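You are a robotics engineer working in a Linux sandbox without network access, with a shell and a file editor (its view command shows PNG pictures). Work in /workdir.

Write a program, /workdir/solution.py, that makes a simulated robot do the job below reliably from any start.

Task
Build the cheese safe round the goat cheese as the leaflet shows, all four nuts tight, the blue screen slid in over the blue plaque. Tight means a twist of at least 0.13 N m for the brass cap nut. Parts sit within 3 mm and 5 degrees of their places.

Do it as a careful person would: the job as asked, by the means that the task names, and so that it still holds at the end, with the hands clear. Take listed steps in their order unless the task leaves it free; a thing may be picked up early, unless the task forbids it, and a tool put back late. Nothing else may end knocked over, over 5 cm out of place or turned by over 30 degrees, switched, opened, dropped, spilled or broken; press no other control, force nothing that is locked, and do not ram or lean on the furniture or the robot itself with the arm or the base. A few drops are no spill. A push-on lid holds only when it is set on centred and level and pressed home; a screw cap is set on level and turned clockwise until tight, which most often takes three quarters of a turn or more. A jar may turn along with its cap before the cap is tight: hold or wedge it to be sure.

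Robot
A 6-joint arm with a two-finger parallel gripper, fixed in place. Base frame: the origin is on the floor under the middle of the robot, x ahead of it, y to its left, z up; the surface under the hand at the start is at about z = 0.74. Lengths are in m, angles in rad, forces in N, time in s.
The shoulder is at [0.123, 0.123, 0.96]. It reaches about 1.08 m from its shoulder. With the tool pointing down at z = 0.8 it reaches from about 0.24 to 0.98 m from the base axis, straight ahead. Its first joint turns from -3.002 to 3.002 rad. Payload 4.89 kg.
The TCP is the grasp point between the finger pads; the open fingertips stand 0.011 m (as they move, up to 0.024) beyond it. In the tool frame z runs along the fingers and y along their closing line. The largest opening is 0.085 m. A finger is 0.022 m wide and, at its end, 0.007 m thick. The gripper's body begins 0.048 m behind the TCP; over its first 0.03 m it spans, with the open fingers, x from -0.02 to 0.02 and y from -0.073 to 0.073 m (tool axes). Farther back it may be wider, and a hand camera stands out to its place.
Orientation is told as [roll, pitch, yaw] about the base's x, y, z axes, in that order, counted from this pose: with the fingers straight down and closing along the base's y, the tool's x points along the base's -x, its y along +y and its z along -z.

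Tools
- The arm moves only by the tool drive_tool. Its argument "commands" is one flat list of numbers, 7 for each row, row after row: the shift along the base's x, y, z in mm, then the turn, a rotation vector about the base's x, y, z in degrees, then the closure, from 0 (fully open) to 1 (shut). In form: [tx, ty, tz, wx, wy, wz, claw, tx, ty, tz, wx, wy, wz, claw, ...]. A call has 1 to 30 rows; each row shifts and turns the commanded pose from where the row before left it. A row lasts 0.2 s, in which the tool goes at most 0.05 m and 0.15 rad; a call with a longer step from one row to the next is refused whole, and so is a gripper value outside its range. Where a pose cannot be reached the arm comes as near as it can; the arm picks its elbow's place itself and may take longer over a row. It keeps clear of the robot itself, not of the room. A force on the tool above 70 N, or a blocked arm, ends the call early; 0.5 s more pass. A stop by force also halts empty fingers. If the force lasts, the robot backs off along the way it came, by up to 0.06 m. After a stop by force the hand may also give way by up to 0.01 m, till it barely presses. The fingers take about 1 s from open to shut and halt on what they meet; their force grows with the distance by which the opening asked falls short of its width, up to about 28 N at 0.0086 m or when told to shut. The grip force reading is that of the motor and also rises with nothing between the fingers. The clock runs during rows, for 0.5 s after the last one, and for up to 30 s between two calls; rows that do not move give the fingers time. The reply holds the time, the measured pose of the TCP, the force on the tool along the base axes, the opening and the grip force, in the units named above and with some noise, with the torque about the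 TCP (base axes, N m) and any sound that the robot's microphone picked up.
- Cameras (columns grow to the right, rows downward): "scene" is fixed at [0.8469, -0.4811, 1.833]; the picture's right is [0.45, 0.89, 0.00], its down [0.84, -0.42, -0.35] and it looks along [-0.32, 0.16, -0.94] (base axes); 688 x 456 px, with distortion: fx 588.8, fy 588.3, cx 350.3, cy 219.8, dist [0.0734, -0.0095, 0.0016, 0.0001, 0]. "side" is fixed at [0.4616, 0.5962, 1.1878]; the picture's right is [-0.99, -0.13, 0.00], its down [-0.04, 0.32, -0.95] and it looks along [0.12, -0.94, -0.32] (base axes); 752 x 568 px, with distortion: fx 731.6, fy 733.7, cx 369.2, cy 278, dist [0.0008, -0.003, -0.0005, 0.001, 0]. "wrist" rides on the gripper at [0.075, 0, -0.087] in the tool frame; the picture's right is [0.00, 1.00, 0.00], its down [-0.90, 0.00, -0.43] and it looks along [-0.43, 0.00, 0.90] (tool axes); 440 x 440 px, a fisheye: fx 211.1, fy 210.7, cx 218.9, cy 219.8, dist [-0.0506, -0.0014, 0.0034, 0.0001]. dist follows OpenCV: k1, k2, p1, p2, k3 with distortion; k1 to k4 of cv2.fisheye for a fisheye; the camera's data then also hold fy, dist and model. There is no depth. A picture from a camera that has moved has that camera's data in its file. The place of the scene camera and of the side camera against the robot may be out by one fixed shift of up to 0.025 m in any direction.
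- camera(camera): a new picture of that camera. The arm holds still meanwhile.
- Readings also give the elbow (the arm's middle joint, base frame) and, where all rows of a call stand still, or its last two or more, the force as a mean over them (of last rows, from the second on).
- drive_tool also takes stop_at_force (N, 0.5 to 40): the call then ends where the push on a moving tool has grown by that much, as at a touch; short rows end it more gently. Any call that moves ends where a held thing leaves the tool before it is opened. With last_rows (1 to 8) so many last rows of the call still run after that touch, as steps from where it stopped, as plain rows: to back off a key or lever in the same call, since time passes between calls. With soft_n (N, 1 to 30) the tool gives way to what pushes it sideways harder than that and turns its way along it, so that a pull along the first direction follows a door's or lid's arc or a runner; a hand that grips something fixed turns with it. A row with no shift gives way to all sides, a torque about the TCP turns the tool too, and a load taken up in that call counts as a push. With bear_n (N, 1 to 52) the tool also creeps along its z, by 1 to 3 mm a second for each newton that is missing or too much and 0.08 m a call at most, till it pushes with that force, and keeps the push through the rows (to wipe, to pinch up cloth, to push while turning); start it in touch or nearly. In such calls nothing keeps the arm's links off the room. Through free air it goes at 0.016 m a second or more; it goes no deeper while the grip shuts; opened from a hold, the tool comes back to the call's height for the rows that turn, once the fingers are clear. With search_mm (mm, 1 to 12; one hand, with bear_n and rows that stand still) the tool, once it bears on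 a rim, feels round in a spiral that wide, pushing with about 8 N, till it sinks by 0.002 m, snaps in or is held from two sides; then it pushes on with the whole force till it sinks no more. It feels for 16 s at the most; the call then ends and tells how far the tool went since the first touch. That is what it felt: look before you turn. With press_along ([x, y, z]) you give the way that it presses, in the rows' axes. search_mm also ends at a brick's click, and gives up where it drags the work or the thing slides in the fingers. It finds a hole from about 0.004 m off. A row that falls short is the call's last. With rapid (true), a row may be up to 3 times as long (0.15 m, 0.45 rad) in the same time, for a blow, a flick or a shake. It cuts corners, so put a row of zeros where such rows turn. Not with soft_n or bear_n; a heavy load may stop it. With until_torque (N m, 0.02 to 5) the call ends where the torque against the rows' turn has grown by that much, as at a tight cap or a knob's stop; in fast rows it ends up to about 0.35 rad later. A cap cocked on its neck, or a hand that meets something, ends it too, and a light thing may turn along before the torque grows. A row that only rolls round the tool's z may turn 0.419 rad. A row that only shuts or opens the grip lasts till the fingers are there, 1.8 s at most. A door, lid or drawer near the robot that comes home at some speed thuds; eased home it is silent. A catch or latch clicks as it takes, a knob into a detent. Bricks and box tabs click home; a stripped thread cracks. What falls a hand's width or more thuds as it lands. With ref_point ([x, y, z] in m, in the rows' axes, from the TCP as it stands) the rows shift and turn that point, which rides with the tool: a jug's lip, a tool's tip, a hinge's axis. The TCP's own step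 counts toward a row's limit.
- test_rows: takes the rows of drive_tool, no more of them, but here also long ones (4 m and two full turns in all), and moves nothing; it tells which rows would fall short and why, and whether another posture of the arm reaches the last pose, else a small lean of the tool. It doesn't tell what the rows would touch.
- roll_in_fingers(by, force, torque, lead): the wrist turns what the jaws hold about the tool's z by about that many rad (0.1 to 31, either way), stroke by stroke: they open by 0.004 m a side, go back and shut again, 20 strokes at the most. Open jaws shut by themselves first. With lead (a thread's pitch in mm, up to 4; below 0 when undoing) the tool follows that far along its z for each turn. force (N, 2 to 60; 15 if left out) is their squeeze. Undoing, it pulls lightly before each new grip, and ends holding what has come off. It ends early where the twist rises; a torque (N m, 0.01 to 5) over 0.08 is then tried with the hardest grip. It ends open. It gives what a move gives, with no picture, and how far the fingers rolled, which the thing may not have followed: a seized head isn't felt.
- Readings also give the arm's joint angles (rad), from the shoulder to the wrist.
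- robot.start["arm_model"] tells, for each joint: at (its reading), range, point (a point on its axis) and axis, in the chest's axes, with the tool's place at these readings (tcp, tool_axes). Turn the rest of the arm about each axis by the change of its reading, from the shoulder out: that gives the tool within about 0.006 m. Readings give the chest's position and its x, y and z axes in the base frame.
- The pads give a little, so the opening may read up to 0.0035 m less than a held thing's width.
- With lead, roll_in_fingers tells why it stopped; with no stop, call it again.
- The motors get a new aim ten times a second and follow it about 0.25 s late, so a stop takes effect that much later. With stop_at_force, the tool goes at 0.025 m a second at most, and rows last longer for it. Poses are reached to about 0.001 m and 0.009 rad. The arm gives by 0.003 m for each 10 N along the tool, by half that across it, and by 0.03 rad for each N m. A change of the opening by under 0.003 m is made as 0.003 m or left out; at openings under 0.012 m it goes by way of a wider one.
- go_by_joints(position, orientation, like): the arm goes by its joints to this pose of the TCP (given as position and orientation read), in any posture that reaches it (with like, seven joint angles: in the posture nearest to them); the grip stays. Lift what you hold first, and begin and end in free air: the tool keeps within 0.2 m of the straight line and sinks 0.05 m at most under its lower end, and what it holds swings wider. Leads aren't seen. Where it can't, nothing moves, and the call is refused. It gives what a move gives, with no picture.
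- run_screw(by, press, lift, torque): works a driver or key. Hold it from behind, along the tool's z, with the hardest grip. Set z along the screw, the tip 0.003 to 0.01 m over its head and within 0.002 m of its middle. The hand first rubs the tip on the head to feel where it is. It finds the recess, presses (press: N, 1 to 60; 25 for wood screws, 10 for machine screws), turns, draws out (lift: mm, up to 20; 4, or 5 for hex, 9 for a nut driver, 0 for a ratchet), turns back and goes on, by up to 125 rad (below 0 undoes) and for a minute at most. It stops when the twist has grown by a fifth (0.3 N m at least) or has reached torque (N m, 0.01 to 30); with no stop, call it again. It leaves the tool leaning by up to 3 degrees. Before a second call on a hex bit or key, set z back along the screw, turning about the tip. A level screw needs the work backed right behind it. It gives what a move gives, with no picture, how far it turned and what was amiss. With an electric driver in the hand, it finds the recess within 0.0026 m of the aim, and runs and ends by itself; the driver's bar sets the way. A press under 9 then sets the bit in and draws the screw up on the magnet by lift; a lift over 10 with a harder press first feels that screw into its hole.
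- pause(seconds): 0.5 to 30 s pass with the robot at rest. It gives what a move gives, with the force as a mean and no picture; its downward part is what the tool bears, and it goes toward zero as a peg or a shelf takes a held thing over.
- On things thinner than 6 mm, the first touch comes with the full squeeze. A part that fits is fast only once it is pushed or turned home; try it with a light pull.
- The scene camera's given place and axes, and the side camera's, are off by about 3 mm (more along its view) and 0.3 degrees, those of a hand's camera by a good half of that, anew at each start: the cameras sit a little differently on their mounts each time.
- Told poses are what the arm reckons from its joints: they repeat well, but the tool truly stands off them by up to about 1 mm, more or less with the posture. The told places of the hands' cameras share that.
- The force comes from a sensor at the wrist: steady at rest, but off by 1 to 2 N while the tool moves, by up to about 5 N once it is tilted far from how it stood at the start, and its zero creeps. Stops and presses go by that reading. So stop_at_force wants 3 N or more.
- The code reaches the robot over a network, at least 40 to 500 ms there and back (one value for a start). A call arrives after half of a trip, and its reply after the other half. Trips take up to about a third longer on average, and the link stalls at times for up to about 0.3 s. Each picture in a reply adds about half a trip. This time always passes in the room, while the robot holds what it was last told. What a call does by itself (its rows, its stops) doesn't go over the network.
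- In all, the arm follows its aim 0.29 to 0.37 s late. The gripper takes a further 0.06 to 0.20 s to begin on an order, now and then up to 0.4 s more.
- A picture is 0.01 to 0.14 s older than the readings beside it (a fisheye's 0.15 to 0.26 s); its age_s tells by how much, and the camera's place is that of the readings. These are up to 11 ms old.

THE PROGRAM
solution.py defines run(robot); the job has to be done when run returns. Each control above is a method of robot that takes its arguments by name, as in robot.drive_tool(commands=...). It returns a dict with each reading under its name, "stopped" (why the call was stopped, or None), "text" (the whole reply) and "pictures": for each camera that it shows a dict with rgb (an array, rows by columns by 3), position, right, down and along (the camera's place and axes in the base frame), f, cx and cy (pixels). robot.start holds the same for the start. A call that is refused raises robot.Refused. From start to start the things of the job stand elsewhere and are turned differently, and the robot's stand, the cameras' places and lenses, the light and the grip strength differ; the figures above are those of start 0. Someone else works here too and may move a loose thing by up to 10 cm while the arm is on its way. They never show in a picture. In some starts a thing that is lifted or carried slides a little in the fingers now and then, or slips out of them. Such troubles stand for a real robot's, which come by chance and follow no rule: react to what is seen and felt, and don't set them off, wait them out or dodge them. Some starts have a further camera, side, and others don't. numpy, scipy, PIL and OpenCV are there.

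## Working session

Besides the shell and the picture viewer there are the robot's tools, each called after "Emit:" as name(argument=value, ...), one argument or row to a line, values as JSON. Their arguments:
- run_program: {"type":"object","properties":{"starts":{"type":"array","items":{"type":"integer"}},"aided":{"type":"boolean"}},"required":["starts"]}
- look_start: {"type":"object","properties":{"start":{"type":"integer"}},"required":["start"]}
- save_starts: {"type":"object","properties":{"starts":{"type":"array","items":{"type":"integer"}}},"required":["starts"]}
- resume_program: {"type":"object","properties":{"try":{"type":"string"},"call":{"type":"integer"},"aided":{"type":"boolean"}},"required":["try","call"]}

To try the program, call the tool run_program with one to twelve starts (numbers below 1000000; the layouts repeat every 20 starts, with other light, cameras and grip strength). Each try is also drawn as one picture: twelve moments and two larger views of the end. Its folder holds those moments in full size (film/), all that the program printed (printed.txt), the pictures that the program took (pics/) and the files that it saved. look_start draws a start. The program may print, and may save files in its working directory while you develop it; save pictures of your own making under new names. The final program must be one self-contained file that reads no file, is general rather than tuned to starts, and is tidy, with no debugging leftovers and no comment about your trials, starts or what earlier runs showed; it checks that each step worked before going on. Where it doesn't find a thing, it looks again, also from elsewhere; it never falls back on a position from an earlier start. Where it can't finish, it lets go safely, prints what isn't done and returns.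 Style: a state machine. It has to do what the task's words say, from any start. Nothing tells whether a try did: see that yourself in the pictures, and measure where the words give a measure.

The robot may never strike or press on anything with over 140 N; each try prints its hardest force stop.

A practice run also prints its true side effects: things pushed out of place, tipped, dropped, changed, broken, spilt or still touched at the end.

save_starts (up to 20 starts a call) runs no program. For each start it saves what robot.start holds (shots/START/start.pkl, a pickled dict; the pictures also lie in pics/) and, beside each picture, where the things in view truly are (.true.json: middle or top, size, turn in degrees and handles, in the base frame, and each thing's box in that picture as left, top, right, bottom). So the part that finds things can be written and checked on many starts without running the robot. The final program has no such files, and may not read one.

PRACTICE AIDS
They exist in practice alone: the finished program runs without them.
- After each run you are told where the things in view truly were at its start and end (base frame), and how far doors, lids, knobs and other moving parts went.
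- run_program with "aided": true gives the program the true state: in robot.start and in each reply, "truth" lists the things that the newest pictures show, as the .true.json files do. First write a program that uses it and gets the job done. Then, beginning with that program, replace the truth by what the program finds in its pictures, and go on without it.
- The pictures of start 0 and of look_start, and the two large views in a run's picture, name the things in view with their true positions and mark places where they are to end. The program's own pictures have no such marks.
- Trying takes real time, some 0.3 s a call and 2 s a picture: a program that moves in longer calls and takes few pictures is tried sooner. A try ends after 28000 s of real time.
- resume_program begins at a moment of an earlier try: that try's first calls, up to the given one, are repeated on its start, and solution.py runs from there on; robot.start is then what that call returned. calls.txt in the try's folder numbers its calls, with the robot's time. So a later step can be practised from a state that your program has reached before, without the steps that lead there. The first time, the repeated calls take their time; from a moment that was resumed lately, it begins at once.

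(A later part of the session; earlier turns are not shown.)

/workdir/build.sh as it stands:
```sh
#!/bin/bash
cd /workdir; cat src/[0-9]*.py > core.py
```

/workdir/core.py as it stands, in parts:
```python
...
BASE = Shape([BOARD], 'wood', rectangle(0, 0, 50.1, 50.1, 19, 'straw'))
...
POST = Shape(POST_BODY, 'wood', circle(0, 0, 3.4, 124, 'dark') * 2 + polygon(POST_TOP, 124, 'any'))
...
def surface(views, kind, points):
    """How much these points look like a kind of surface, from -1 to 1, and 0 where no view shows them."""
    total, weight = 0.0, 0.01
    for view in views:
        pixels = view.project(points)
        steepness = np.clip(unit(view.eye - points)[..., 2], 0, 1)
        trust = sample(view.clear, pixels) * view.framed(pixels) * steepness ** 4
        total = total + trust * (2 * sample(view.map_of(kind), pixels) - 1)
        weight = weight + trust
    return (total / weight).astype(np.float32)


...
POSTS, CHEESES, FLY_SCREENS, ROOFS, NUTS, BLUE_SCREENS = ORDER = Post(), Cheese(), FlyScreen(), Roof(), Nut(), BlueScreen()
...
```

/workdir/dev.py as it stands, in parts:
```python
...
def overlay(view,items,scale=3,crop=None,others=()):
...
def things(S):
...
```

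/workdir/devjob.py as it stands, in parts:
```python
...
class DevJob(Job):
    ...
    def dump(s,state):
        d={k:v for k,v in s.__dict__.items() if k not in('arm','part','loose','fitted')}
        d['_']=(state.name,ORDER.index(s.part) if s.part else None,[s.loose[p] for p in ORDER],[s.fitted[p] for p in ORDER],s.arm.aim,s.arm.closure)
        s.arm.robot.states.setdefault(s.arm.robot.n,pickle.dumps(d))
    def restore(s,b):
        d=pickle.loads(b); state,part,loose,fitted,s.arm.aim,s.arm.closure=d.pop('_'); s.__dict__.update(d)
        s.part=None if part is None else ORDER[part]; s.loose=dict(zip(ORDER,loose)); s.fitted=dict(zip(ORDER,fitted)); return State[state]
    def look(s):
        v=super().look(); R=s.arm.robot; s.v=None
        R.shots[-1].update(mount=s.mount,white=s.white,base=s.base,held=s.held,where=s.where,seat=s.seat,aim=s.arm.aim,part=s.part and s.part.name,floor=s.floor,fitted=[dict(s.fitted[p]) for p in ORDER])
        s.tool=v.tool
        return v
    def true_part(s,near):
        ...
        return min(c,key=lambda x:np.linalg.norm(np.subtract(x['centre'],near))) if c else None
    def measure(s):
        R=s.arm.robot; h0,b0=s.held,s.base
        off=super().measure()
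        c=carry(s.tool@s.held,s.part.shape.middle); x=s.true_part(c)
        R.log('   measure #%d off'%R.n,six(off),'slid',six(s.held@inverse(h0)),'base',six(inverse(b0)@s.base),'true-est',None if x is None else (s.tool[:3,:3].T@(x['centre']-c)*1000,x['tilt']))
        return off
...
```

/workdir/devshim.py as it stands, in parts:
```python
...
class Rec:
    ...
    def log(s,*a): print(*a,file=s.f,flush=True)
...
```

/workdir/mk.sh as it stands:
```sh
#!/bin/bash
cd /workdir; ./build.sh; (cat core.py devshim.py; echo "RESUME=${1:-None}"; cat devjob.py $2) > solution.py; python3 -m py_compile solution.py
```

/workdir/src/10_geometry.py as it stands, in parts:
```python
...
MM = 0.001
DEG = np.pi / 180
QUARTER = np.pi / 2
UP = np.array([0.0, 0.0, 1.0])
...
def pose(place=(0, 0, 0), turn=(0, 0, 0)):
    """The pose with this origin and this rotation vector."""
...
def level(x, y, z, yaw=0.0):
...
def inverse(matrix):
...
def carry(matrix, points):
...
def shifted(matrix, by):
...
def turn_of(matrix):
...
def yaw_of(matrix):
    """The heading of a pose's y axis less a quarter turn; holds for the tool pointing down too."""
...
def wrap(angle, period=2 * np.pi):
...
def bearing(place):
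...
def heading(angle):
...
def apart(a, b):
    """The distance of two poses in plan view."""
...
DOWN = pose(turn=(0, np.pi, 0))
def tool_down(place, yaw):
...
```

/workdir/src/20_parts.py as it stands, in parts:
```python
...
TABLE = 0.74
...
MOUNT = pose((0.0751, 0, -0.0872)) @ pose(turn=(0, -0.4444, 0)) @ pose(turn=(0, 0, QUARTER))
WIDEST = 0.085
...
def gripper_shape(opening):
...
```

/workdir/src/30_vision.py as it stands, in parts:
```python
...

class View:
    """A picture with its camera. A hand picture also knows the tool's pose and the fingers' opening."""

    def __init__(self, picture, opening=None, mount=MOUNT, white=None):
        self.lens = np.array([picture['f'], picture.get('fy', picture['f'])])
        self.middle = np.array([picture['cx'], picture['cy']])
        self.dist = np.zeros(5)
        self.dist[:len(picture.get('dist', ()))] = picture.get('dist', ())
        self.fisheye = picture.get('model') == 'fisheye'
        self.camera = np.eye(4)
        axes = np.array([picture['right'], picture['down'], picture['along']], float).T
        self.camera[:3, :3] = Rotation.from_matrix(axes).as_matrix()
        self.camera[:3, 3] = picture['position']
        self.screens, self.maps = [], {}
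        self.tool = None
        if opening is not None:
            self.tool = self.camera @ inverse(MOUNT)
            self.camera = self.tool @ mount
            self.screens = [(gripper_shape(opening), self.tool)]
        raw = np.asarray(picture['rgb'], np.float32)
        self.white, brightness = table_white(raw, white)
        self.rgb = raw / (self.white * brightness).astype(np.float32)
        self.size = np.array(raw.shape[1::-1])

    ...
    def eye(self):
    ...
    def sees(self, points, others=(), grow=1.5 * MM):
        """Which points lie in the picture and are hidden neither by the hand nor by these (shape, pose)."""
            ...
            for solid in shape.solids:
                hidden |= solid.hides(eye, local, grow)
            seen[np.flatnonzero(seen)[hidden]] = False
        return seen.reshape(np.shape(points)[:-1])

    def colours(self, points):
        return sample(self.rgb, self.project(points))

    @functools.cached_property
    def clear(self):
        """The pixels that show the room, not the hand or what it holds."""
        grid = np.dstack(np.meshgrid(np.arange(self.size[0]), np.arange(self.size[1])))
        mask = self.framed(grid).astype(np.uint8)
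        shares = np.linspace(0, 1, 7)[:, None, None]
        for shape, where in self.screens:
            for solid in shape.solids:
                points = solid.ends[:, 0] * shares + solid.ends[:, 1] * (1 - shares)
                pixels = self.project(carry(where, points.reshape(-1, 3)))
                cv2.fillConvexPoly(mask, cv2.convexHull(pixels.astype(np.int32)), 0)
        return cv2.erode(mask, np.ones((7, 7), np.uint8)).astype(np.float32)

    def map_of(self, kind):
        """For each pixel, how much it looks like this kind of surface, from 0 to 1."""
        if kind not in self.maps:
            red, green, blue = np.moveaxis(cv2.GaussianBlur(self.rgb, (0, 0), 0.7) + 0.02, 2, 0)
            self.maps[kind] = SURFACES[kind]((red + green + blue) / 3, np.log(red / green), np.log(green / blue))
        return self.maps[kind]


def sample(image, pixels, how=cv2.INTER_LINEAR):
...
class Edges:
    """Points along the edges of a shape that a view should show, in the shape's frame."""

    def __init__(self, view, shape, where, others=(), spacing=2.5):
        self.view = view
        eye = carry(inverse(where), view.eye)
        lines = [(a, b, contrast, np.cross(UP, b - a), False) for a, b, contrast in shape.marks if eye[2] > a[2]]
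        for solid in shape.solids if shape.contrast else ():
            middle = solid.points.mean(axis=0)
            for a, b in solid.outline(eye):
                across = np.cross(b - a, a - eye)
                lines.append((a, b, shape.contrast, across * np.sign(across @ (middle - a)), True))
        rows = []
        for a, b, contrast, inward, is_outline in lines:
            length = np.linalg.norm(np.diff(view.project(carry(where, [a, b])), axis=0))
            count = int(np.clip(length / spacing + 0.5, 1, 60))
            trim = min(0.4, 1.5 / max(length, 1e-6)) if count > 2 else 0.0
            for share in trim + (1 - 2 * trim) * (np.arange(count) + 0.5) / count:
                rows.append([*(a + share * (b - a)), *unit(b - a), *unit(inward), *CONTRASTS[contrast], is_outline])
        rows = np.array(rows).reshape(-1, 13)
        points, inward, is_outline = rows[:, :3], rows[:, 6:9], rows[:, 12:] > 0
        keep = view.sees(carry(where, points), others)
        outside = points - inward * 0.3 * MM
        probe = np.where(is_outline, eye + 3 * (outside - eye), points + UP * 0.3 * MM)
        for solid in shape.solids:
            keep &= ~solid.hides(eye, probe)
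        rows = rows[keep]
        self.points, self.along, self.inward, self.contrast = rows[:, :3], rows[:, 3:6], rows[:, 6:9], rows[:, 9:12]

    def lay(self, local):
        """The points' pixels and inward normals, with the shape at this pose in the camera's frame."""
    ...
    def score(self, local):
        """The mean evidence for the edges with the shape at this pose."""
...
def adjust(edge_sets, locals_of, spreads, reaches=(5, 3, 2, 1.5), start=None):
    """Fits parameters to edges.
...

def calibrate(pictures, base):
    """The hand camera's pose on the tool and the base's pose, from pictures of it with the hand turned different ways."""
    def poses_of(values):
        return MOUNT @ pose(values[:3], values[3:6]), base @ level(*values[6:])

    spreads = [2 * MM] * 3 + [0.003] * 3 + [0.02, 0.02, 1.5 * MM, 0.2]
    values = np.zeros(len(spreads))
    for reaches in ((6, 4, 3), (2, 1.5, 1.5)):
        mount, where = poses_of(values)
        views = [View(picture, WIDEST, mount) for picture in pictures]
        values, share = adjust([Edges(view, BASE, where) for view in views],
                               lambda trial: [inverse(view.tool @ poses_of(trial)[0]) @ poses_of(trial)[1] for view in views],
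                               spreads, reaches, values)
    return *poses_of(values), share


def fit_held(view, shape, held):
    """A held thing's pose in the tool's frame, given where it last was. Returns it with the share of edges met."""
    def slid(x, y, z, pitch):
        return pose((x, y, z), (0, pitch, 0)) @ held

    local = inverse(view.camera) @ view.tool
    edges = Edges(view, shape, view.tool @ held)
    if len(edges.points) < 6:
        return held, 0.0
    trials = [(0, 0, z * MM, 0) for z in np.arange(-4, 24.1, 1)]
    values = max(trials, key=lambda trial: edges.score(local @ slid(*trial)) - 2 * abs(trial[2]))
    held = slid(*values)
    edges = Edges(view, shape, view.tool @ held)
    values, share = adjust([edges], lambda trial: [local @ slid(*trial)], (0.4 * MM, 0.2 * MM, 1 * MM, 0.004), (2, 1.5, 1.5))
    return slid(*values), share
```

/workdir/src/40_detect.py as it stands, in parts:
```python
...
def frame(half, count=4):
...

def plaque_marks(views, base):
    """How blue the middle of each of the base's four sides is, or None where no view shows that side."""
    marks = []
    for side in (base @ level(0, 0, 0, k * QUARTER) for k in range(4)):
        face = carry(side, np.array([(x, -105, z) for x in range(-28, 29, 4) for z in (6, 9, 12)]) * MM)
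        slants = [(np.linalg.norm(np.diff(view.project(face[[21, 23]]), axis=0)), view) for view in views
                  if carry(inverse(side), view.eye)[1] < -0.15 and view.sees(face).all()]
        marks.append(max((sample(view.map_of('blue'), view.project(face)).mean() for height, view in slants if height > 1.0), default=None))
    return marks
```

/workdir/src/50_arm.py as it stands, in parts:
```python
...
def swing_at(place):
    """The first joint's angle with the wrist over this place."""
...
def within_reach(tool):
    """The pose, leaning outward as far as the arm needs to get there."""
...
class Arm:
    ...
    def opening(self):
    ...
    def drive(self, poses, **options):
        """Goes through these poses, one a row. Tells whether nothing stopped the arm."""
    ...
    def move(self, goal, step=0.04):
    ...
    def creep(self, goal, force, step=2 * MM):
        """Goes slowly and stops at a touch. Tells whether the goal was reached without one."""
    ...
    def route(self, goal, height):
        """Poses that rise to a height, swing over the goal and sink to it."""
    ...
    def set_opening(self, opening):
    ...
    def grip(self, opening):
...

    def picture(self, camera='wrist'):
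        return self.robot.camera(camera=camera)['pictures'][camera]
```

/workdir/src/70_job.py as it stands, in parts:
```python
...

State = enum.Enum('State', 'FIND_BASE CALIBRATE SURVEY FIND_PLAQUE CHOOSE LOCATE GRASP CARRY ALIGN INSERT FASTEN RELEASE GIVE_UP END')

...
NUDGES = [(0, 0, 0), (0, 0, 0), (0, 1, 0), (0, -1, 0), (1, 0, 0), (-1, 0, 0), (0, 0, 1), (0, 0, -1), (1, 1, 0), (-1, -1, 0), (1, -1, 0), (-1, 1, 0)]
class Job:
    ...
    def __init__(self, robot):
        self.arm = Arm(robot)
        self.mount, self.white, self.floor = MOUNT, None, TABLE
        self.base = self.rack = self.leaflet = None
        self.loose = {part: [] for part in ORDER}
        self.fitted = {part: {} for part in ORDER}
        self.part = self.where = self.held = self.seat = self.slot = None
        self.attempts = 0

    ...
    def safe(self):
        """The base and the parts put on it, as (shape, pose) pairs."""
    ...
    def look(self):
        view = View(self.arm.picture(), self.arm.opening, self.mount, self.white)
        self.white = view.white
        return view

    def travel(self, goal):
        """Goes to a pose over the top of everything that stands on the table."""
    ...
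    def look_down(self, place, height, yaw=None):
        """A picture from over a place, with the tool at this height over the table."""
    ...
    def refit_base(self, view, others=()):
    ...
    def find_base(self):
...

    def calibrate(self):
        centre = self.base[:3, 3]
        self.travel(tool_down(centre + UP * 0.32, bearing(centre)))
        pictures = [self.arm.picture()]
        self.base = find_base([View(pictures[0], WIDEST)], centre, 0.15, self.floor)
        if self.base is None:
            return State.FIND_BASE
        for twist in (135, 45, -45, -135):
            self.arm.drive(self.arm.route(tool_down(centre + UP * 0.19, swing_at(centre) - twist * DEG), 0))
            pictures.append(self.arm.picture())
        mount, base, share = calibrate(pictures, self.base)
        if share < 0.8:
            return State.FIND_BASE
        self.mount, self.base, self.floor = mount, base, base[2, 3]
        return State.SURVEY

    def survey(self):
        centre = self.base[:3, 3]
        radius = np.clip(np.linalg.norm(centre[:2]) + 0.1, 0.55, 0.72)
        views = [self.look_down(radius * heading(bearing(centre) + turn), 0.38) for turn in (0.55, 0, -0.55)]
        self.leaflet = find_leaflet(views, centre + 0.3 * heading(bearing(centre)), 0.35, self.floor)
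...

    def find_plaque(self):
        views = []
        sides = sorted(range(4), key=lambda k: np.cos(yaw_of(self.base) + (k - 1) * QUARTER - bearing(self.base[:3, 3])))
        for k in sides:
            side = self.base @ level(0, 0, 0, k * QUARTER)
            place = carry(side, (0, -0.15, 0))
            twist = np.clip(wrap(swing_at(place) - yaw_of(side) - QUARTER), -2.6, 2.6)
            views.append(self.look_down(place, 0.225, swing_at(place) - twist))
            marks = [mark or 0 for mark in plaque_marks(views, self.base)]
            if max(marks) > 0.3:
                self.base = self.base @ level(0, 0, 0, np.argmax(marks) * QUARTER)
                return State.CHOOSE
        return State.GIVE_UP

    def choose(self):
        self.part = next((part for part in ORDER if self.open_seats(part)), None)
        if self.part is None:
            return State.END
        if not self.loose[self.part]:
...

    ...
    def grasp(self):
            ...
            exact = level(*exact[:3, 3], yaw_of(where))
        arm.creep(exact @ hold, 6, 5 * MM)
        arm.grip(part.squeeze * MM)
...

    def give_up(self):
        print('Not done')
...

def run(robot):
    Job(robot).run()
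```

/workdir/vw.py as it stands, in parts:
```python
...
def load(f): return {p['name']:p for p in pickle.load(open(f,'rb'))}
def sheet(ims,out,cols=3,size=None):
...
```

View /workdir/v/a.png

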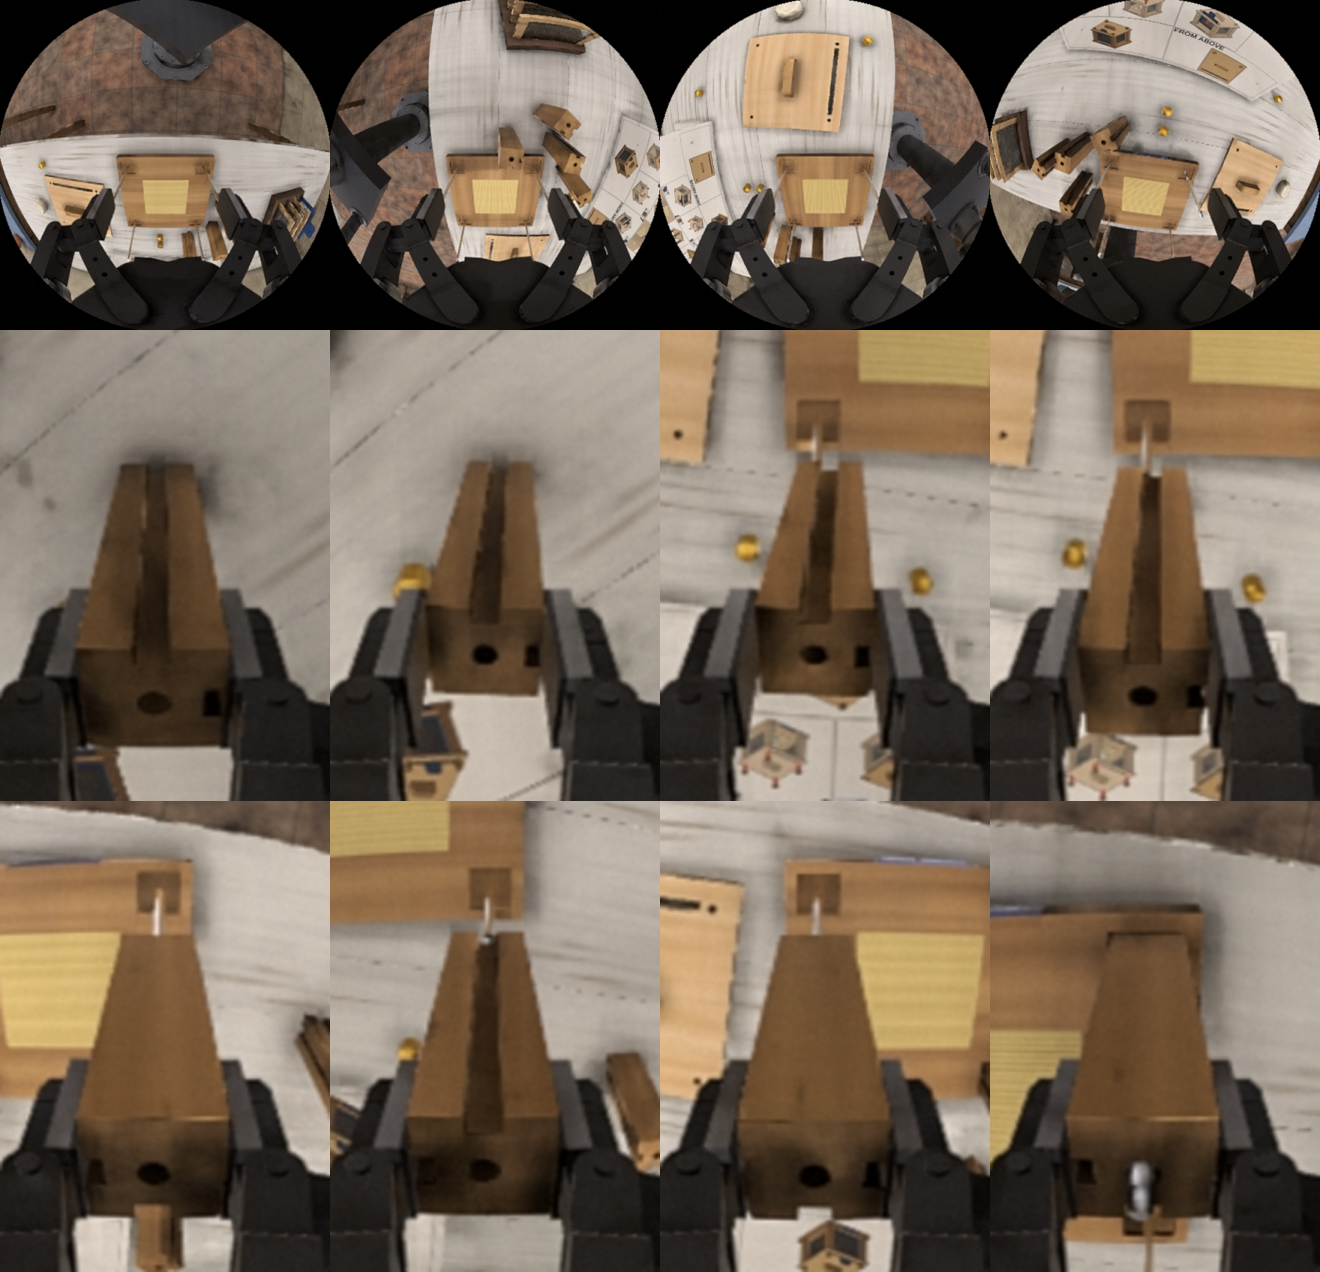

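```bash
cd /workdir && cat >> dev.py <<'E'
def shots(run):
    import __main__
    return {p['name']:p for p in pickle.load(open(f'runs/{run}/shots.pkl','rb'))}
def view_of(p): return View(p,p['width'],p['mount'],p['white'])
def six(m): return '(%.1f %.1f %.1f | %.1f %.1f %.1f)'%(*(m[:3,3]*1000),*(turn_of(m)*1000))
np.set_printoptions(suppress=True,linewidth=200,precision=2)
E
cat > t9.py <<'E'
from dev import *
ims=[]
for run,names in (('007_start1',['27','20']),('007_start0',['20'])):
    S=shots(run)
    for n in names:
        p=S[n]; v=view_of(p)
        for k in range(4):
            side=p['base']@level(0,0,0,k*QUARTER)
            if carry(inverse(side),v.eye)[1]<-0.15:
                g=np.array([[(x,-104,z) for x in np.arange(-60,60,0.25)] for z in np.arange(34,-16,-0.25)])*MM
                im=v.colours(carry(side,g)); ims.append(np.clip(im*190,0,255).astype(np.uint8))
                c=im[:,120:360].mean(1)[::12]+0.02; print(run,n,k,np.log(c[:,0]/c[:,2]),c.mean(1))
sheet(ims,'v/a.png',3,440)
E
python3 t9.py
```

```text
007_start1 27 0 [ 0.57  0.57  0.55  0.49  0.4   0.27  0.12 -0.02 -0.1  -0.1  -0.06 -0.03 -0.01 -0.    0.    0.01  0.01] [0.61 0.61 0.6  0.6  0.58 0.51 0.43 0.36 0.32 0.31 0.32 0.36 0.41 0.45 0.48 0.5  0.51]
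007_start1 20 2 [0.6  0.59 0.57 0.55 0.55 0.59 0.62 0.59 0.52 0.42 0.27 0.17 0.1  0.06 0.04 0.03 0.03] [0.68 0.68 0.7  0.68 0.62 0.52 0.43 0.39 0.37 0.38 0.44 0.51 0.58 0.64 0.67 0.69 0.7 ]
007_start0 20 2 [ 0.57  0.58  0.57  0.52  0.46  0.34  0.15 -0.11 -0.22 -0.24 -0.2  -0.15 -0.1  -0.05 -0.02  0.    0.01] [0.65 0.65 0.64 0.65 0.59 0.51 0.43 0.36 0.45 0.52 0.55 0.54 0.54 0.54 0.54 0.55 0.56]
```

View /workdir/v/a.png

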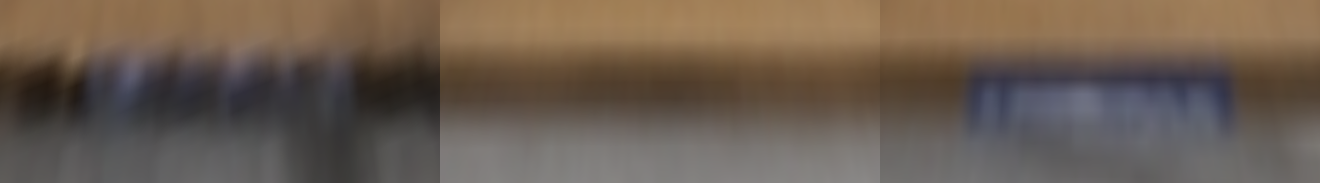

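```bash
cd /workdir && python3 - <<'E'
p='src/40_detect.py'; s=open(p).read()
a=s.index('def plaque_marks')
s=s[:a]+'''def plaque_mark(view, side, others):
    """How much cooler in colour the middle of the base's -y side is than its ends, or None if that is hidden."""
    warmths = []
    for xs in (range(-28, 29, 4), [*range(-72, -47, 4), *range(48, 73, 4)]):
        face = carry(side, np.array([(x, -104.5, z) for x in xs for z in (8, 11)]) * MM)
        seen = view.sees(face, others)
        if seen.mean() < 0.3:
            return None
        colours = view.colours(face[seen]) + 0.02
        warmths.append(np.log(colours[:, 0] / colours[:, 2]).mean())
    return warmths[1] - warmths[0]
'''
open(p,'w').write(s)
p='src/30_vision.py'; s=open(p).read()
s=s.replace('''    def __init__(self, view, shape, where, others=(), spacing=2.5):''','''    def __init__(self, view, shape, where, others=(), spacing=2.5, hidden_too=False):''')
s=s.replace('''        keep = view.sees(carry(where, points), others)
''','''        keep = view.sees(carry(where, points), others) | hidden_too
''')
s=s.replace('''    def map_of(self, kind):''','''    @functools.cached_property
    def creases(self):
        """For four directions, how near each pixel is to an edge across that direction; 0 on the hand."""
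        smooth = cv2.GaussianBlur(np.log(self.rgb + 0.08), (0, 0), 0.8)
        down, right = np.gradient(smooth, axis=(0, 1))
        slopes = [np.linalg.norm(right * np.cos(angle) + down * np.sin(angle), axis=2) for angle in np.arange(4) * np.pi / 4]
        return [cv2.GaussianBlur((np.tanh(slope / 0.1) - 0.35).astype(np.float32) * self.clear, (0, 0), 1.0) for slope in slopes]

    def map_of(self, kind):''')
a=s.index('def fit_held')
s=s[:a]+'''STILL = (0.3 * MM, 0.2 * MM, 0.5 * MM, 0.002, 0.002, 0.002)
LOOSE = (3 * MM, 0.3 * MM, 5 * MM, 0.02, 0.05, 0.005)


def slid(held, values):
    return pose(values[:3], values[3:]) @ held


def settle_held(view, shape, held, spreads):
    """Refines a held thing's pose in the tool's frame. Returns it with the evidence for its edges."""
    local = inverse(view.camera) @ view.tool
    edges = Edges(view, shape, view.tool @ held)
    if len(edges.points) < 6:
        return held, 0.0
    values, _ = adjust([edges], lambda trial: [local @ slid(held, trial)], spreads, (2.5, 1.5, 1.5))
    return slid(held, values), edges.score(local @ slid(held, values))


def search_held(view, shape, held):
    """Where a held thing has slid to. Returns its pose in the tool's frame with the evidence for its edges."""
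    local = inverse(view.camera) @ view.tool
    edges = Edges(view, shape, view.tool @ held, spacing=4, hidden_too=True)
    normals = edges.lay(local @ held)[1]
    directions = np.round(np.arctan2(normals[:, 1], normals[:, 0]) / (np.pi / 4)).astype(int) % 4
    points = carry(held, edges.points)

    def scores(trials):
        moved = np.einsum('tij,pj->tpi', Rotation.from_rotvec(trials[:, 3:]).as_matrix(), points) + trials[:, None, :3]
        pixels = view.pixels(carry(local, moved))
        return sum(sample(view.creases[k], pixels[:, directions == k]).sum(axis=1) for k in np.unique(directions))

    random = np.random.default_rng(0)
    spreads = np.array([5 * MM, 0.2 * MM, 0, 0.02, 0.08, 0.003])
    trials = random.normal(size=(5000, 6)) * spreads
    trials[:, 2] = random.uniform(-8 * MM, 32 * MM, len(trials))
    spreads[2] = 6 * MM
    for shrink in (0.25, 0.12, 0.06):
        best = trials[np.argsort(-scores(trials))[:60]]
        trials = np.vstack([best, np.repeat(best, 25, axis=0) + random.normal(size=(1500, 6)) * spreads * shrink])
    best = trials[np.argsort(-scores(trials))[[0, 5, 20]]]
    return max((settle_held(view, shape, slid(held, values), LOOSE) for values in best), key=lambda pair: pair[1])
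'''
open(p,'w').write(s)
E
./build.sh; cat > t10.py <<'E'
from dev import *
import sys
S=shots('007_start0'); ims=[]
for first,names in (('27',['27','29','31','33','38']),('57',['57','59','61','63','66']),('91',['91','93','95','97','102']),('113',['113','115','117','119','122','130'])):
    h0=S[str(int(first)+2)]['held']
    for n in names:
        p=S[n]; v=view_of(p); t0=time.time()
        a,sa=settle_held(v,POSTS.seen_held,h0,STILL); b,sb=search_held(v,POSTS.seen_held,h0)
        x=min([x for x in p['read']['truth'] if 'post' in x['name']],key=lambda x:np.linalg.norm(x['centre']-carry(v.tool@h0,POST.middle)))
        te=lambda h:v.tool[:3,:3].T@(x['centre']-carry(v.tool@h,POST.middle))*1000
        print(n,'still %.2f'%sa,six(a@inverse(h0)),'search %.2f'%sb,six(b@inverse(h0)),te(h0),te(b),'%.1fs'%(time.time()-t0))
        if first=='113': ims.append(overlay(v,[(POSTS.seen_held,v.tool@b)],3)[480:960,500:820])
sheet(ims,'v/a.png',6,220)
E
python3 t10.py
```

```text
27 still 0.84 (-0.0 0.1 0.0 | -0.5 -0.3 0.2) search 0.85 (-0.8 -0.0 0.7 | -1.9 5.4 2.7) [ 1.47 -0.58  0.87] [ 1.98 -0.65  0.21] 0.4s
29 still 0.78 (-0.1 0.1 0.0 | -0.2 -0.4 -0.1) search 0.77 (-0.4 -0.0 0.3 | -0.9 0.9 3.0) [1.07 0.3  0.64] [1.39 0.26 0.33] 0.3s
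31 still 0.89 (-0.1 0.1 0.1 | -0.1 -0.3 0.1) search 0.89 (-1.8 -0.1 1.6 | -3.0 12.1 -1.9) [ 1.02 -0.69 -0.09] [ 2.17 -0.69 -1.65] 0.3s
33 still 0.84 (-0.0 0.0 0.1 | -0.3 -0.3 0.1) search 0.85 (-1.4 -0.2 1.2 | -3.7 9.5 1.3) [ 0.82 -0.35  0.81] [ 1.72 -0.38 -0.43] 0.4s
38 still 0.72 (-0.0 0.1 0.1 | -0.3 -1.1 0.1) search 0.71 (-1.2 -0.1 1.0 | -2.4 22.0 3.9) [ 0.94 -0.57  0.61] [ 0.99 -0.61 -0.33] 0.4s
57 still 0.93 (-0.2 0.1 0.2 | 0.4 0.4 0.1) search 0.94 (-1.1 -0.0 1.0 | 1.0 7.4 1.9) [ 0.71 -1.26  0.48] [ 1.4  -1.2  -0.51] 0.3s
59 still 0.90 (-0.1 0.1 0.1 | 0.3 0.5 0.1) search 0.92 (-0.8 0.1 0.7 | 1.2 5.9 2.8) [ 1.08 -0.24  0.76] [ 1.6  -0.24  0.04] 0.4s
61 still 0.89 (-0.2 0.0 0.2 | 0.1 0.3 0.0) search 0.90 (-1.0 0.1 1.0 | 1.4 6.5 0.5) [ 1.51 -0.72  0.24] [ 2.22 -0.75 -0.74] 0.3s
63 still 0.89 (-0.2 0.1 0.2 | 0.4 0.2 -0.0) search 0.90 (-0.7 0.1 0.7 | 1.2 8.9 0.8) [ 0.72 -0.65  0.15] [ 0.98 -0.66 -0.51] 0.3s
66 still 0.87 (-0.2 -0.0 0.2 | 0.2 0.1 -0.0) search 0.87 (-1.0 0.1 0.9 | 1.5 6.0 -0.0) [ 0.7  -1.24  0.97] [ 1.41 -1.22  0.03] 0.3s
91 still 0.92 (0.1 0.0 -0.1 | 0.9 0.2 -0.1) search 0.92 (0.1 0.2 -0.1 | 5.7 0.2 4.4) [-0.26 -1.26  1.36] [-0.37 -1.14  1.47] 0.3s
93 still 0.93 (-0.0 0.1 -0.0 | 1.0 0.4 -0.3) search 0.93 (-0.6 0.3 0.5 | 8.0 3.8 0.7) [-0.23 -1.13  0.79] [ 0.17 -0.99  0.28] 0.3s
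95 still 0.89 (-0.0 0.1 0.0 | 0.7 0.4 0.1) search 0.89 (-0.6 0.2 0.6 | 6.9 4.7 0.5) [ 0.69 -0.59 -0.16] [ 1.07 -0.48 -0.71] 0.3s
97 still 0.90 (-0.1 0.0 -0.1 | 0.6 0.5 0.1) search 0.90 (-0.7 0.1 0.6 | 5.2 5.5 3.7) [ 1.08 -0.69  0.85] [ 1.52 -0.56  0.28] 0.3s
102 still 0.62 (0.1 0.0 -0.0 | 0.6 0.2 -0.0) search 0.34 (-10.0 0.0 11.6 | 12.8 185.4 -1.5) [ 0.81 -0.55  0.63] [  1.37   0.09 -10.08] 0.3s
113 still 0.87 (-0.1 0.0 0.1 | 0.5 0.8 -0.1) search 0.87 (-0.5 0.1 0.5 | 2.2 4.7 0.6) [ 0.37 -0.98  0.19] [ 0.61 -0.92 -0.29] 0.4s
115 still 0.39 (0.0 0.0 -0.1 | -0.1 0.2 0.0) search 0.93 (-8.3 0.5 27.3 | -46.8 14.4 -4.7) [-6.7   0.99 26.77] [ 0.87 -1.92 -0.5 ] 0.3s
117 still 0.46 (-0.0 0.0 -0.2 | -0.1 0.1 0.1) search 0.95 (-8.0 0.5 26.7 | -46.6 11.4 -3.1) [-5.85  1.71 25.91] [ 1.52 -1.22 -0.72] 0.3s
119 still 0.48 (0.0 0.0 0.0 | -0.1 0.1 0.1) search 0.94 (-8.0 0.3 26.8 | -47.4 22.9 -3.3) [-4.98  1.61 26.99] [ 1.83 -1.19  0.25] 0.3s
122 still 0.61 (-0.0 0.0 -0.1 | -0.5 0.2 0.1) search 0.92 (-8.3 0.1 11.2 | -17.4 27.6 0.7) [-4.94 -0.19 11.73] [ 1.91 -1.16  0.59] 0.3s
130 still 0.56 (-0.1 -0.0 -0.1 | -0.0 -0.0 0.1) search 0.89 (-8.4 0.1 11.3 | -12.0 30.3 5.2) [-5.37 -0.51 11.46] [ 1.46 -1.19  0.14] 0.3s
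```

View /workdir/v/a.png

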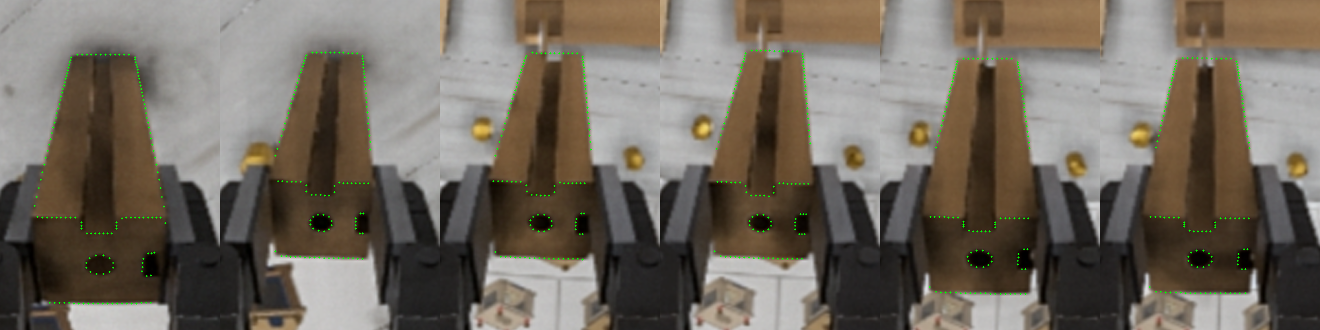

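```bash
cd /workdir && cat > t11.py <<'E'
from dev import *
def readpose(p):
    pos,ori,j=p['pose']; T=np.eye(4); T[:3,:3]=Rotation.from_euler('xyz',ori).as_matrix(); T[:3,3]=pos; return T@DOWN
for s in range(10):
    S=load(f'runs/004_start{s}/shots.pkl'); mount,base=pickle.load(open('cal004.pkl','rb'))[s]; T=things(S)
    A=[];B=[]
    for n,p in S.items():
        if n=='scene': continue
        v=View(p,0.085); r=readpose(p)
        A.append(np.hstack([np.eye(3),r[:3,:3]])[:,:5]); B.append(np.stack([(v.tool-r)[:3,3],turn_of(v.tool@inverse(r))],1)*1000)
    A=np.vstack(A);B=np.vstack(B); x=np.linalg.lstsq(A,B,rcond=None)[0]
    views=[View(S[n],0.085,mount) for n in ['cal0','cal1','cal2','cal3','calhigh']]
    E=[Edges(v,BASE,base) for v in views]
    vals,share=adjust(E,lambda t:[inverse(v.tool@mount@pose(t[:3],t[3:6]))@pose(base[:3,3])@pose(t[6:9],t[9:12])@pose(-base[:3,3])@base for v in views],[1*MM]*3+[0.003]*3+[0.02,0.02,0.002,0.02,0.02,0.02],(2,1.5,1.5))
    tb=[x_ for x_ in T if x_['name']=='cheese safe base'][0]['centre']
    print(s,'pos',x[:,0],'rot',x[:,1],'res',(B-A@x).std(0),'tilt',vals[9:11]*1000,'base-true',(base[:2,3]-tb[:2])*1000)
E
python3 t11.py
```

```text
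0 pos [ 0.73 -0.33  0.07 -0.06  0.03] rot [ 0.18 -0.54 -0.28 -0.35 -0.67] res [0.2  0.83] tilt [ 0.94 -1.25] base-true [1.02 0.  ]
1 pos [-0.11 -0.6  -0.01  0.06 -0.05] rot [ 0.31  0.38 -0.41  0.14 -0.49] res [0.22 0.69] tilt [ 1.13 -0.91] base-true [ 0.27 -0.71]
2 pos [0.69 0.01 0.13 0.04 0.1 ] rot [-0.64 -1.4   2.19  0.31 -0.79] res [0.2  0.59] tilt [ 1.18 -1.16] base-true [ 1.34 -0.31]
3 pos [-0.44 -0.03  0.15 -0.08  0.08] rot [-0.9  -0.05  0.84 -0.24 -0.28] res [0.19 0.97] tilt [0.03 0.35] base-true [-0.16  0.99]
4 pos [ 0.26  0.69 -0.15 -0.02 -0.07] rot [ 0.48  0.77 -1.15 -0.04 -0.37] res [0.17 0.79] tilt [1.66 0.84] base-true [0.07 0.94]
5 pos [-0.54  0.34 -0.1  -0.03 -0.04] rot [ 0.94  0.48  0.1  -0.03 -0.79] res [0.2  0.75] tilt [2.29 1.56] base-true [-0.72  0.48]
6 pos [-0.59  0.19 -0.03 -0.07  0.01] rot [ 0.56  0.44 -0.89  0.5  -0.42] res [0.12 0.59] tilt [-0.38 -0.33] base-true [-0.26  0.12]
7 pos [ 0.35  0.66  0.08 -0.08  0.07] rot [ 0.36 -1.55  0.22  0.03 -0.56] res [0.13 0.56] tilt [ 1.83 -1.55] base-true [0.79 0.89]
8 pos [-0.25  0.54  0.07 -0.01 -0.09] rot [-1.58  0.56 -0.28 -0.14 -0.91] res [0.23 0.85] tilt [-1.77  0.39] base-true [ 0.17 -0.42]
9 pos [ 0.69  0.   -0.06 -0.04 -0.11] rot [ 0.72  0.61  0.16  0.16 -0.4 ] res [0.17 0.77] tilt [0.39 1.59] base-true [0.81 0.04]
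```

```bash
cd /workdir && python3 - <<'E'
p='src/20_parts.py'; s=open(p).read()
s=s.replace("-0.4444","-0.445")
open(p,'w').write(s)

p='src/30_vision.py'; s=open(p).read()
a=s.index('class View:'); b=s.index('        raw = np.asarray(picture')
s=s[:a]+'''def camera_of(picture):
    axes = np.array([picture['right'], picture['down'], picture['along']], float).T
    return pose(picture['position'], Rotation.from_matrix(axes).as_rotvec())


class View:
    """A picture with its camera. A hand picture also knows the tool's pose and the fingers' opening."""

    def __init__(self, picture, tool=None, opening=None, mount=MOUNT, white=None):
        self.lens = np.array([picture['f'], picture.get('fy', picture['f'])])
        self.middle = np.array([picture['cx'], picture['cy']])
        self.dist = np.zeros(5)
        self.dist[:len(picture.get('dist', ()))] = picture.get('dist', ())
        self.fisheye = picture.get('model') == 'fisheye'
        self.tool, self.maps = tool, {}
        self.camera = camera_of(picture) if tool is None else tool @ mount
        self.screens = [] if tool is None else [(gripper_shape(opening), tool)]
'''+s[b:]
s=s.replace('''def calibrate(pictures, base):
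    """The hand camera's pose on the tool and the base's pose, from pictures of it with the hand turned different ways."""''','''def calibrate(views, base):
    """The hand camera's pose on the tool and the base's pose, from views of it with the hand turned different ways."""''')
s=s.replace('''        views = [View(picture, WIDEST, mount) for picture in pictures]
''','''        for view in views:
            view.camera = view.tool @ mount
''')
s=s.replace('''def slid(held, values):''','''def fit_held(view, shape, held):
    """A held thing's pose in the tool's frame, given where it was last, and whether it has slid since."""
    still, evidence = settle_held(view, shape, held, STILL)
    moved, better = search_held(view, shape, held)
    return (moved, True) if better > evidence + 0.1 else (still, False)


def slid(held, values):''')
open(p,'w').write(s)

p='src/50_arm.py'; s=open(p).read()
a=s.index('    def picture(')
s=s[:a].rstrip()+'''


class HandCamera:
    """Takes pictures and places them in the frame of the arm's own readings."""

    def __init__(self, arm):
        self.arm, self.mount, self.white, self.errors = arm, MOUNT, None, []

    def shoot(self):
        picture = self.arm.robot.camera(camera='wrist')['pictures']['wrist']
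        tool, told = camera_of(picture) @ inverse(MOUNT), self.arm.told
        self.errors.append([*(tool - told)[:3, 3], *turn_of(tool @ inverse(told))])
        return picture, self.arm.opening

    def develop(self, picture, opening):
        error = np.mean(self.errors, axis=0)
        given = camera_of(picture) @ inverse(MOUNT)
        tool = pose(turn=-error[3:]) @ given
        tool[:3, 3] = given[:3, 3] - error[:3]
        view = View(picture, tool, opening, self.mount, self.white)
        self.white = view.white
        return view

    def look(self):
        return self.develop(*self.shoot())
'''
open(p,'w').write(s)

p='src/70_job.py'; s=open(p).read()
s=s.replace("        self.mount, self.white, self.floor = MOUNT, None, TABLE\n","        self.camera = HandCamera(self.arm)\n        self.floor = TABLE\n")
s=s.replace('''        view = View(self.arm.picture(), self.arm.opening, self.mount, self.white)
        self.white = view.white
        return view
''','''        return self.camera.look()
''')
a=s.index('    def calibrate('); b=s.index('    def survey(')
s=s[:a]+'''    def calibrate(self):
        centre = self.base[:3, 3]
        self.travel(tool_down(centre + UP * 0.32, bearing(centre)))
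        shots = [self.camera.shoot()]
        self.base = find_base([self.camera.develop(*shots[0])], centre, 0.15, self.floor)
        if self.base is None:
            return State.FIND_BASE
        centre = self.base[:3, 3]
        for twist in (135, 45, -45, -135):
            self.arm.drive(self.arm.route(tool_down(centre + UP * 0.19, swing_at(centre) - twist * DEG), 0))
            shots.append(self.camera.shoot())
        mount, base, share = calibrate([self.camera.develop(*shot) for shot in shots], self.base)
        if share < 0.8:
            return State.FIND_BASE
        self.camera.mount, self.base, self.floor = mount, base, base[2, 3]
        return State.SURVEY

'''+s[b:]
a=s.index('    def find_plaque('); b=s.index('    def choose(')
s=s[:a]+'''    def find_plaque(self):
        sides = [self.base @ level(0, 0, 0, k * QUARTER) for k in range(4)]
        unseen = []
        for side in sorted(sides, key=lambda side: side[:2, 1] @ self.base[:2, 3], reverse=True):
            place = carry(side, (0, -0.15, 0))
            twist = np.clip(wrap(swing_at(place) - yaw_of(side) - QUARTER), -2.6, 2.6)
            mark = plaque_mark(self.look_down(place, 0.225, swing_at(place) - twist), side, self.things())
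            if mark is not None and mark > 0.3:
                self.base = side
                return State.CHOOSE
            if mark is None or mark > 0.12:
                unseen.append(side)
        if len(unseen) == 1:
            self.base = unseen[0]
            return State.CHOOSE
        return State.GIVE_UP

'''+s[b:]
a=s.index('        arm.creep(exact @ hold, 6'); b=s.index('    def give_up(')
s=s[:a]+'''        self.where = exact
        arm.creep(exact @ hold, 6, 5 * MM)
        arm.grip(part.squeeze * MM)
        if abs(arm.opening / MM - part.width) > 2.5:
            arm.grip(part.wide * MM)
            return State.LOCATE
        change = inverse(self.look().tool) @ exact @ hold
        self.held = self.gripped = pose((change[0, 3], 0, change[2, 3]), (0, turn_of(change)[1], 0)) @ inverse(hold)
        return State.CARRY

    def holding(self):
        return abs(self.arm.opening / MM - self.part.width) < 2.5

    def check_hold(self, view):
        """Updates the part's pose in the hand. Tells whether it has slid so far that it should be gripped anew."""
        self.held, has_slid = fit_held(view, self.part.seen_held, self.gripped)
        if not has_slid:
            return False
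        change = self.held @ inverse(self.gripped)
        self.gripped = self.held
        return np.linalg.norm(change[:3, 3]) > 3 * MM or np.linalg.norm(turn_of(change)) > 1.5 * DEG

    def carry(self):
        arm = self.arm
        arm.move(within_reach(shifted(arm.aim, UP * 0.035)), 0.012)
        if not self.holding():
            return State.LOST
        if self.check_hold(self.look()) and self.part is not CHEESES:
            return State.SET_DOWN
        self.travel(self.tool_at(self.part.entry + 35))
        return State.ALIGN if self.holding() else State.LOST

    def tool_at(self, height, nudge=(0, 0, 0)):
        """The tool's pose that has the held part this many mm over its seat."""
        return self.base @ self.seat @ level(nudge[0] * MM, nudge[1] * MM, height * MM, nudge[2] * 0.5 * DEG) @ inverse(self.held)

    def measure(self):
        """Looks at the held part and at the safe. Returns the part's pose from its seat, and whether it has slid far."""
        view = self.look()
        has_slid = self.check_hold(view)
        self.refit_base(view, [(self.part.shape, view.tool @ self.held)])
        return inverse(self.base @ self.seat) @ view.tool @ self.held, has_slid

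    def align(self):
        if self.measure()[1]:
            return State.SET_DOWN
        self.arm.move(self.tool_at(self.part.entry + 4), 0.01)
        if not self.holding():
            return State.LOST
        if self.measure()[1]:
            return State.SET_DOWN
        return State.INSERT

    def insert(self):
        arm, part = self.arm, self.part
        for nudge in NUDGES:
            height = (inverse(self.base @ self.seat) @ arm.aim @ self.held)[2, 3] / MM
            arm.move(self.tool_at(height, nudge))
            for mark, step in ((part.entry - 17, 0.8), (8, 4), (-5, 0.8)):
                if -5 <= mark < height and not arm.creep(self.tool_at(mark, nudge), 4, step * MM):
                    break
            if not self.holding():
                return State.LOST
            off, _ = self.measure()
            if off[2, 3] < (2 if part is not NUTS else 7) * MM:
                return State.FASTEN if part is NUTS else State.RELEASE
            arm.move(shifted(arm.aim, UP * 3 * MM))
        return State.GIVE_UP

    def fasten(self):
        return State.END

    def set_down(self):
        arm, part = self.arm, self.part
        rest = self.where @ inverse(self.held)
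        if apart(arm.aim, rest) > 0.02:
            self.travel(shifted(rest, UP * 0.05))
        else:
            arm.move(shifted(rest, UP * max((arm.aim - rest)[2, 3], 0)), 0.005)
        arm.creep(shifted(rest, UP * -4 * MM), 4, 1.5 * MM)
        arm.grip(part.wide * MM)
        self.held = None
        return State.LOCATE

    def lost(self):
        self.held = None
        self.look()
        self.arm.set_opening(WIDEST)
        self.look_down(self.arm.aim[:3, 3], 0.25)
        self.look_down(self.arm.aim[:3, 3], 0.38)
        return State.GIVE_UP

    def release(self):
        arm, part = self.arm, self.part
        arm.grip((part.width + 12) * MM)
        self.held = None
        self.fitted[part][self.slot] = self.seat
        arm.move(shifted(arm.aim, UP * 0.04), 0.015)
        self.refit_base(self.look_down(self.base[:3, 3] + 0.03 * heading(yaw_of(arm.aim)), 0.25, yaw_of(arm.aim)))
        return State.CHOOSE

'''+s[b:]
s=s.replace("FASTEN RELEASE","FASTEN RELEASE SET_DOWN LOST").replace("self.where = self.held =","self.where = self.held = self.gripped =")
open(p,'w').write(s)

p='devjob.py'; s=open(p).read()
s=s.replace("if k not in('arm','part','loose','fitted')}","if k not in('arm','camera','part','loose','fitted')}\n        d['cam']={k:v for k,v in s.camera.__dict__.items() if k!='arm'}")
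s=s.replace("s.__dict__.update(d)","s.camera.__dict__.update(d.pop('cam')); s.__dict__.update(d)")
s=s.replace("mount=s.mount,white=s.white,","tool=v.tool,mount=s.camera.mount,white=s.camera.white,gripped=s.gripped,")
a=s.index("    def measure(s):"); b=s.index("def run(robot)")
s=s[:a]+'''    def check_hold(s,v):
        R=s.arm.robot; g=s.gripped; r=super().check_hold(v)
        c=carry(v.tool@s.held,s.part.shape.middle); x=s.true_part(c); s.te=None if x is None else (v.tool[:3,:3].T@(x['centre']-c)*1000,x['tilt'])
        if s.gripped is not g or (x is not None and np.abs(s.te[0]).max()>2.5): R.log('   SLID' if s.gripped is not g else '   MISS','#%d'%R.n,six(s.held@inverse(g)),r,'true-est',s.te)
        return r
    def measure(s):
        R=s.arm.robot; b0=s.base
        off,sl=super().measure()
        R.log('   measure #%d off'%R.n,six(off),'base',(inverse(b0)@s.base)[:3,3]*1000,'te',s.te and s.te[0])
        return off,sl
'''+s[b:]
open(p,'w').write(s)
p='dev.py'; s=open(p).read()
s=s.replace("def view_of(p): return View(p,p['width'],p['mount'],p['white'])","def view_of(p): return View(p,p['tool'] if 'tool' in p else camera_of(p)@inverse(MOUNT),p['width'],p.get('mount',MOUNT),p.get('white'))")
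open(p,'w').write(s)
E
./mk.sh; cat > lg.sh <<'E'
#!/bin/bash
# brief log
grep -v 'F \[.*\] w [0-9.]* [0-9.]* *$' runs/$1/log.txt | grep -v '== \(CHOOSE\|FIND\|CALIB\|SURVEY\|GRASP\|CARRY\|INSERT\)' | cut -c1-${2:-170}
E
chmod +x lg.sh
```

```text
(no output)
```

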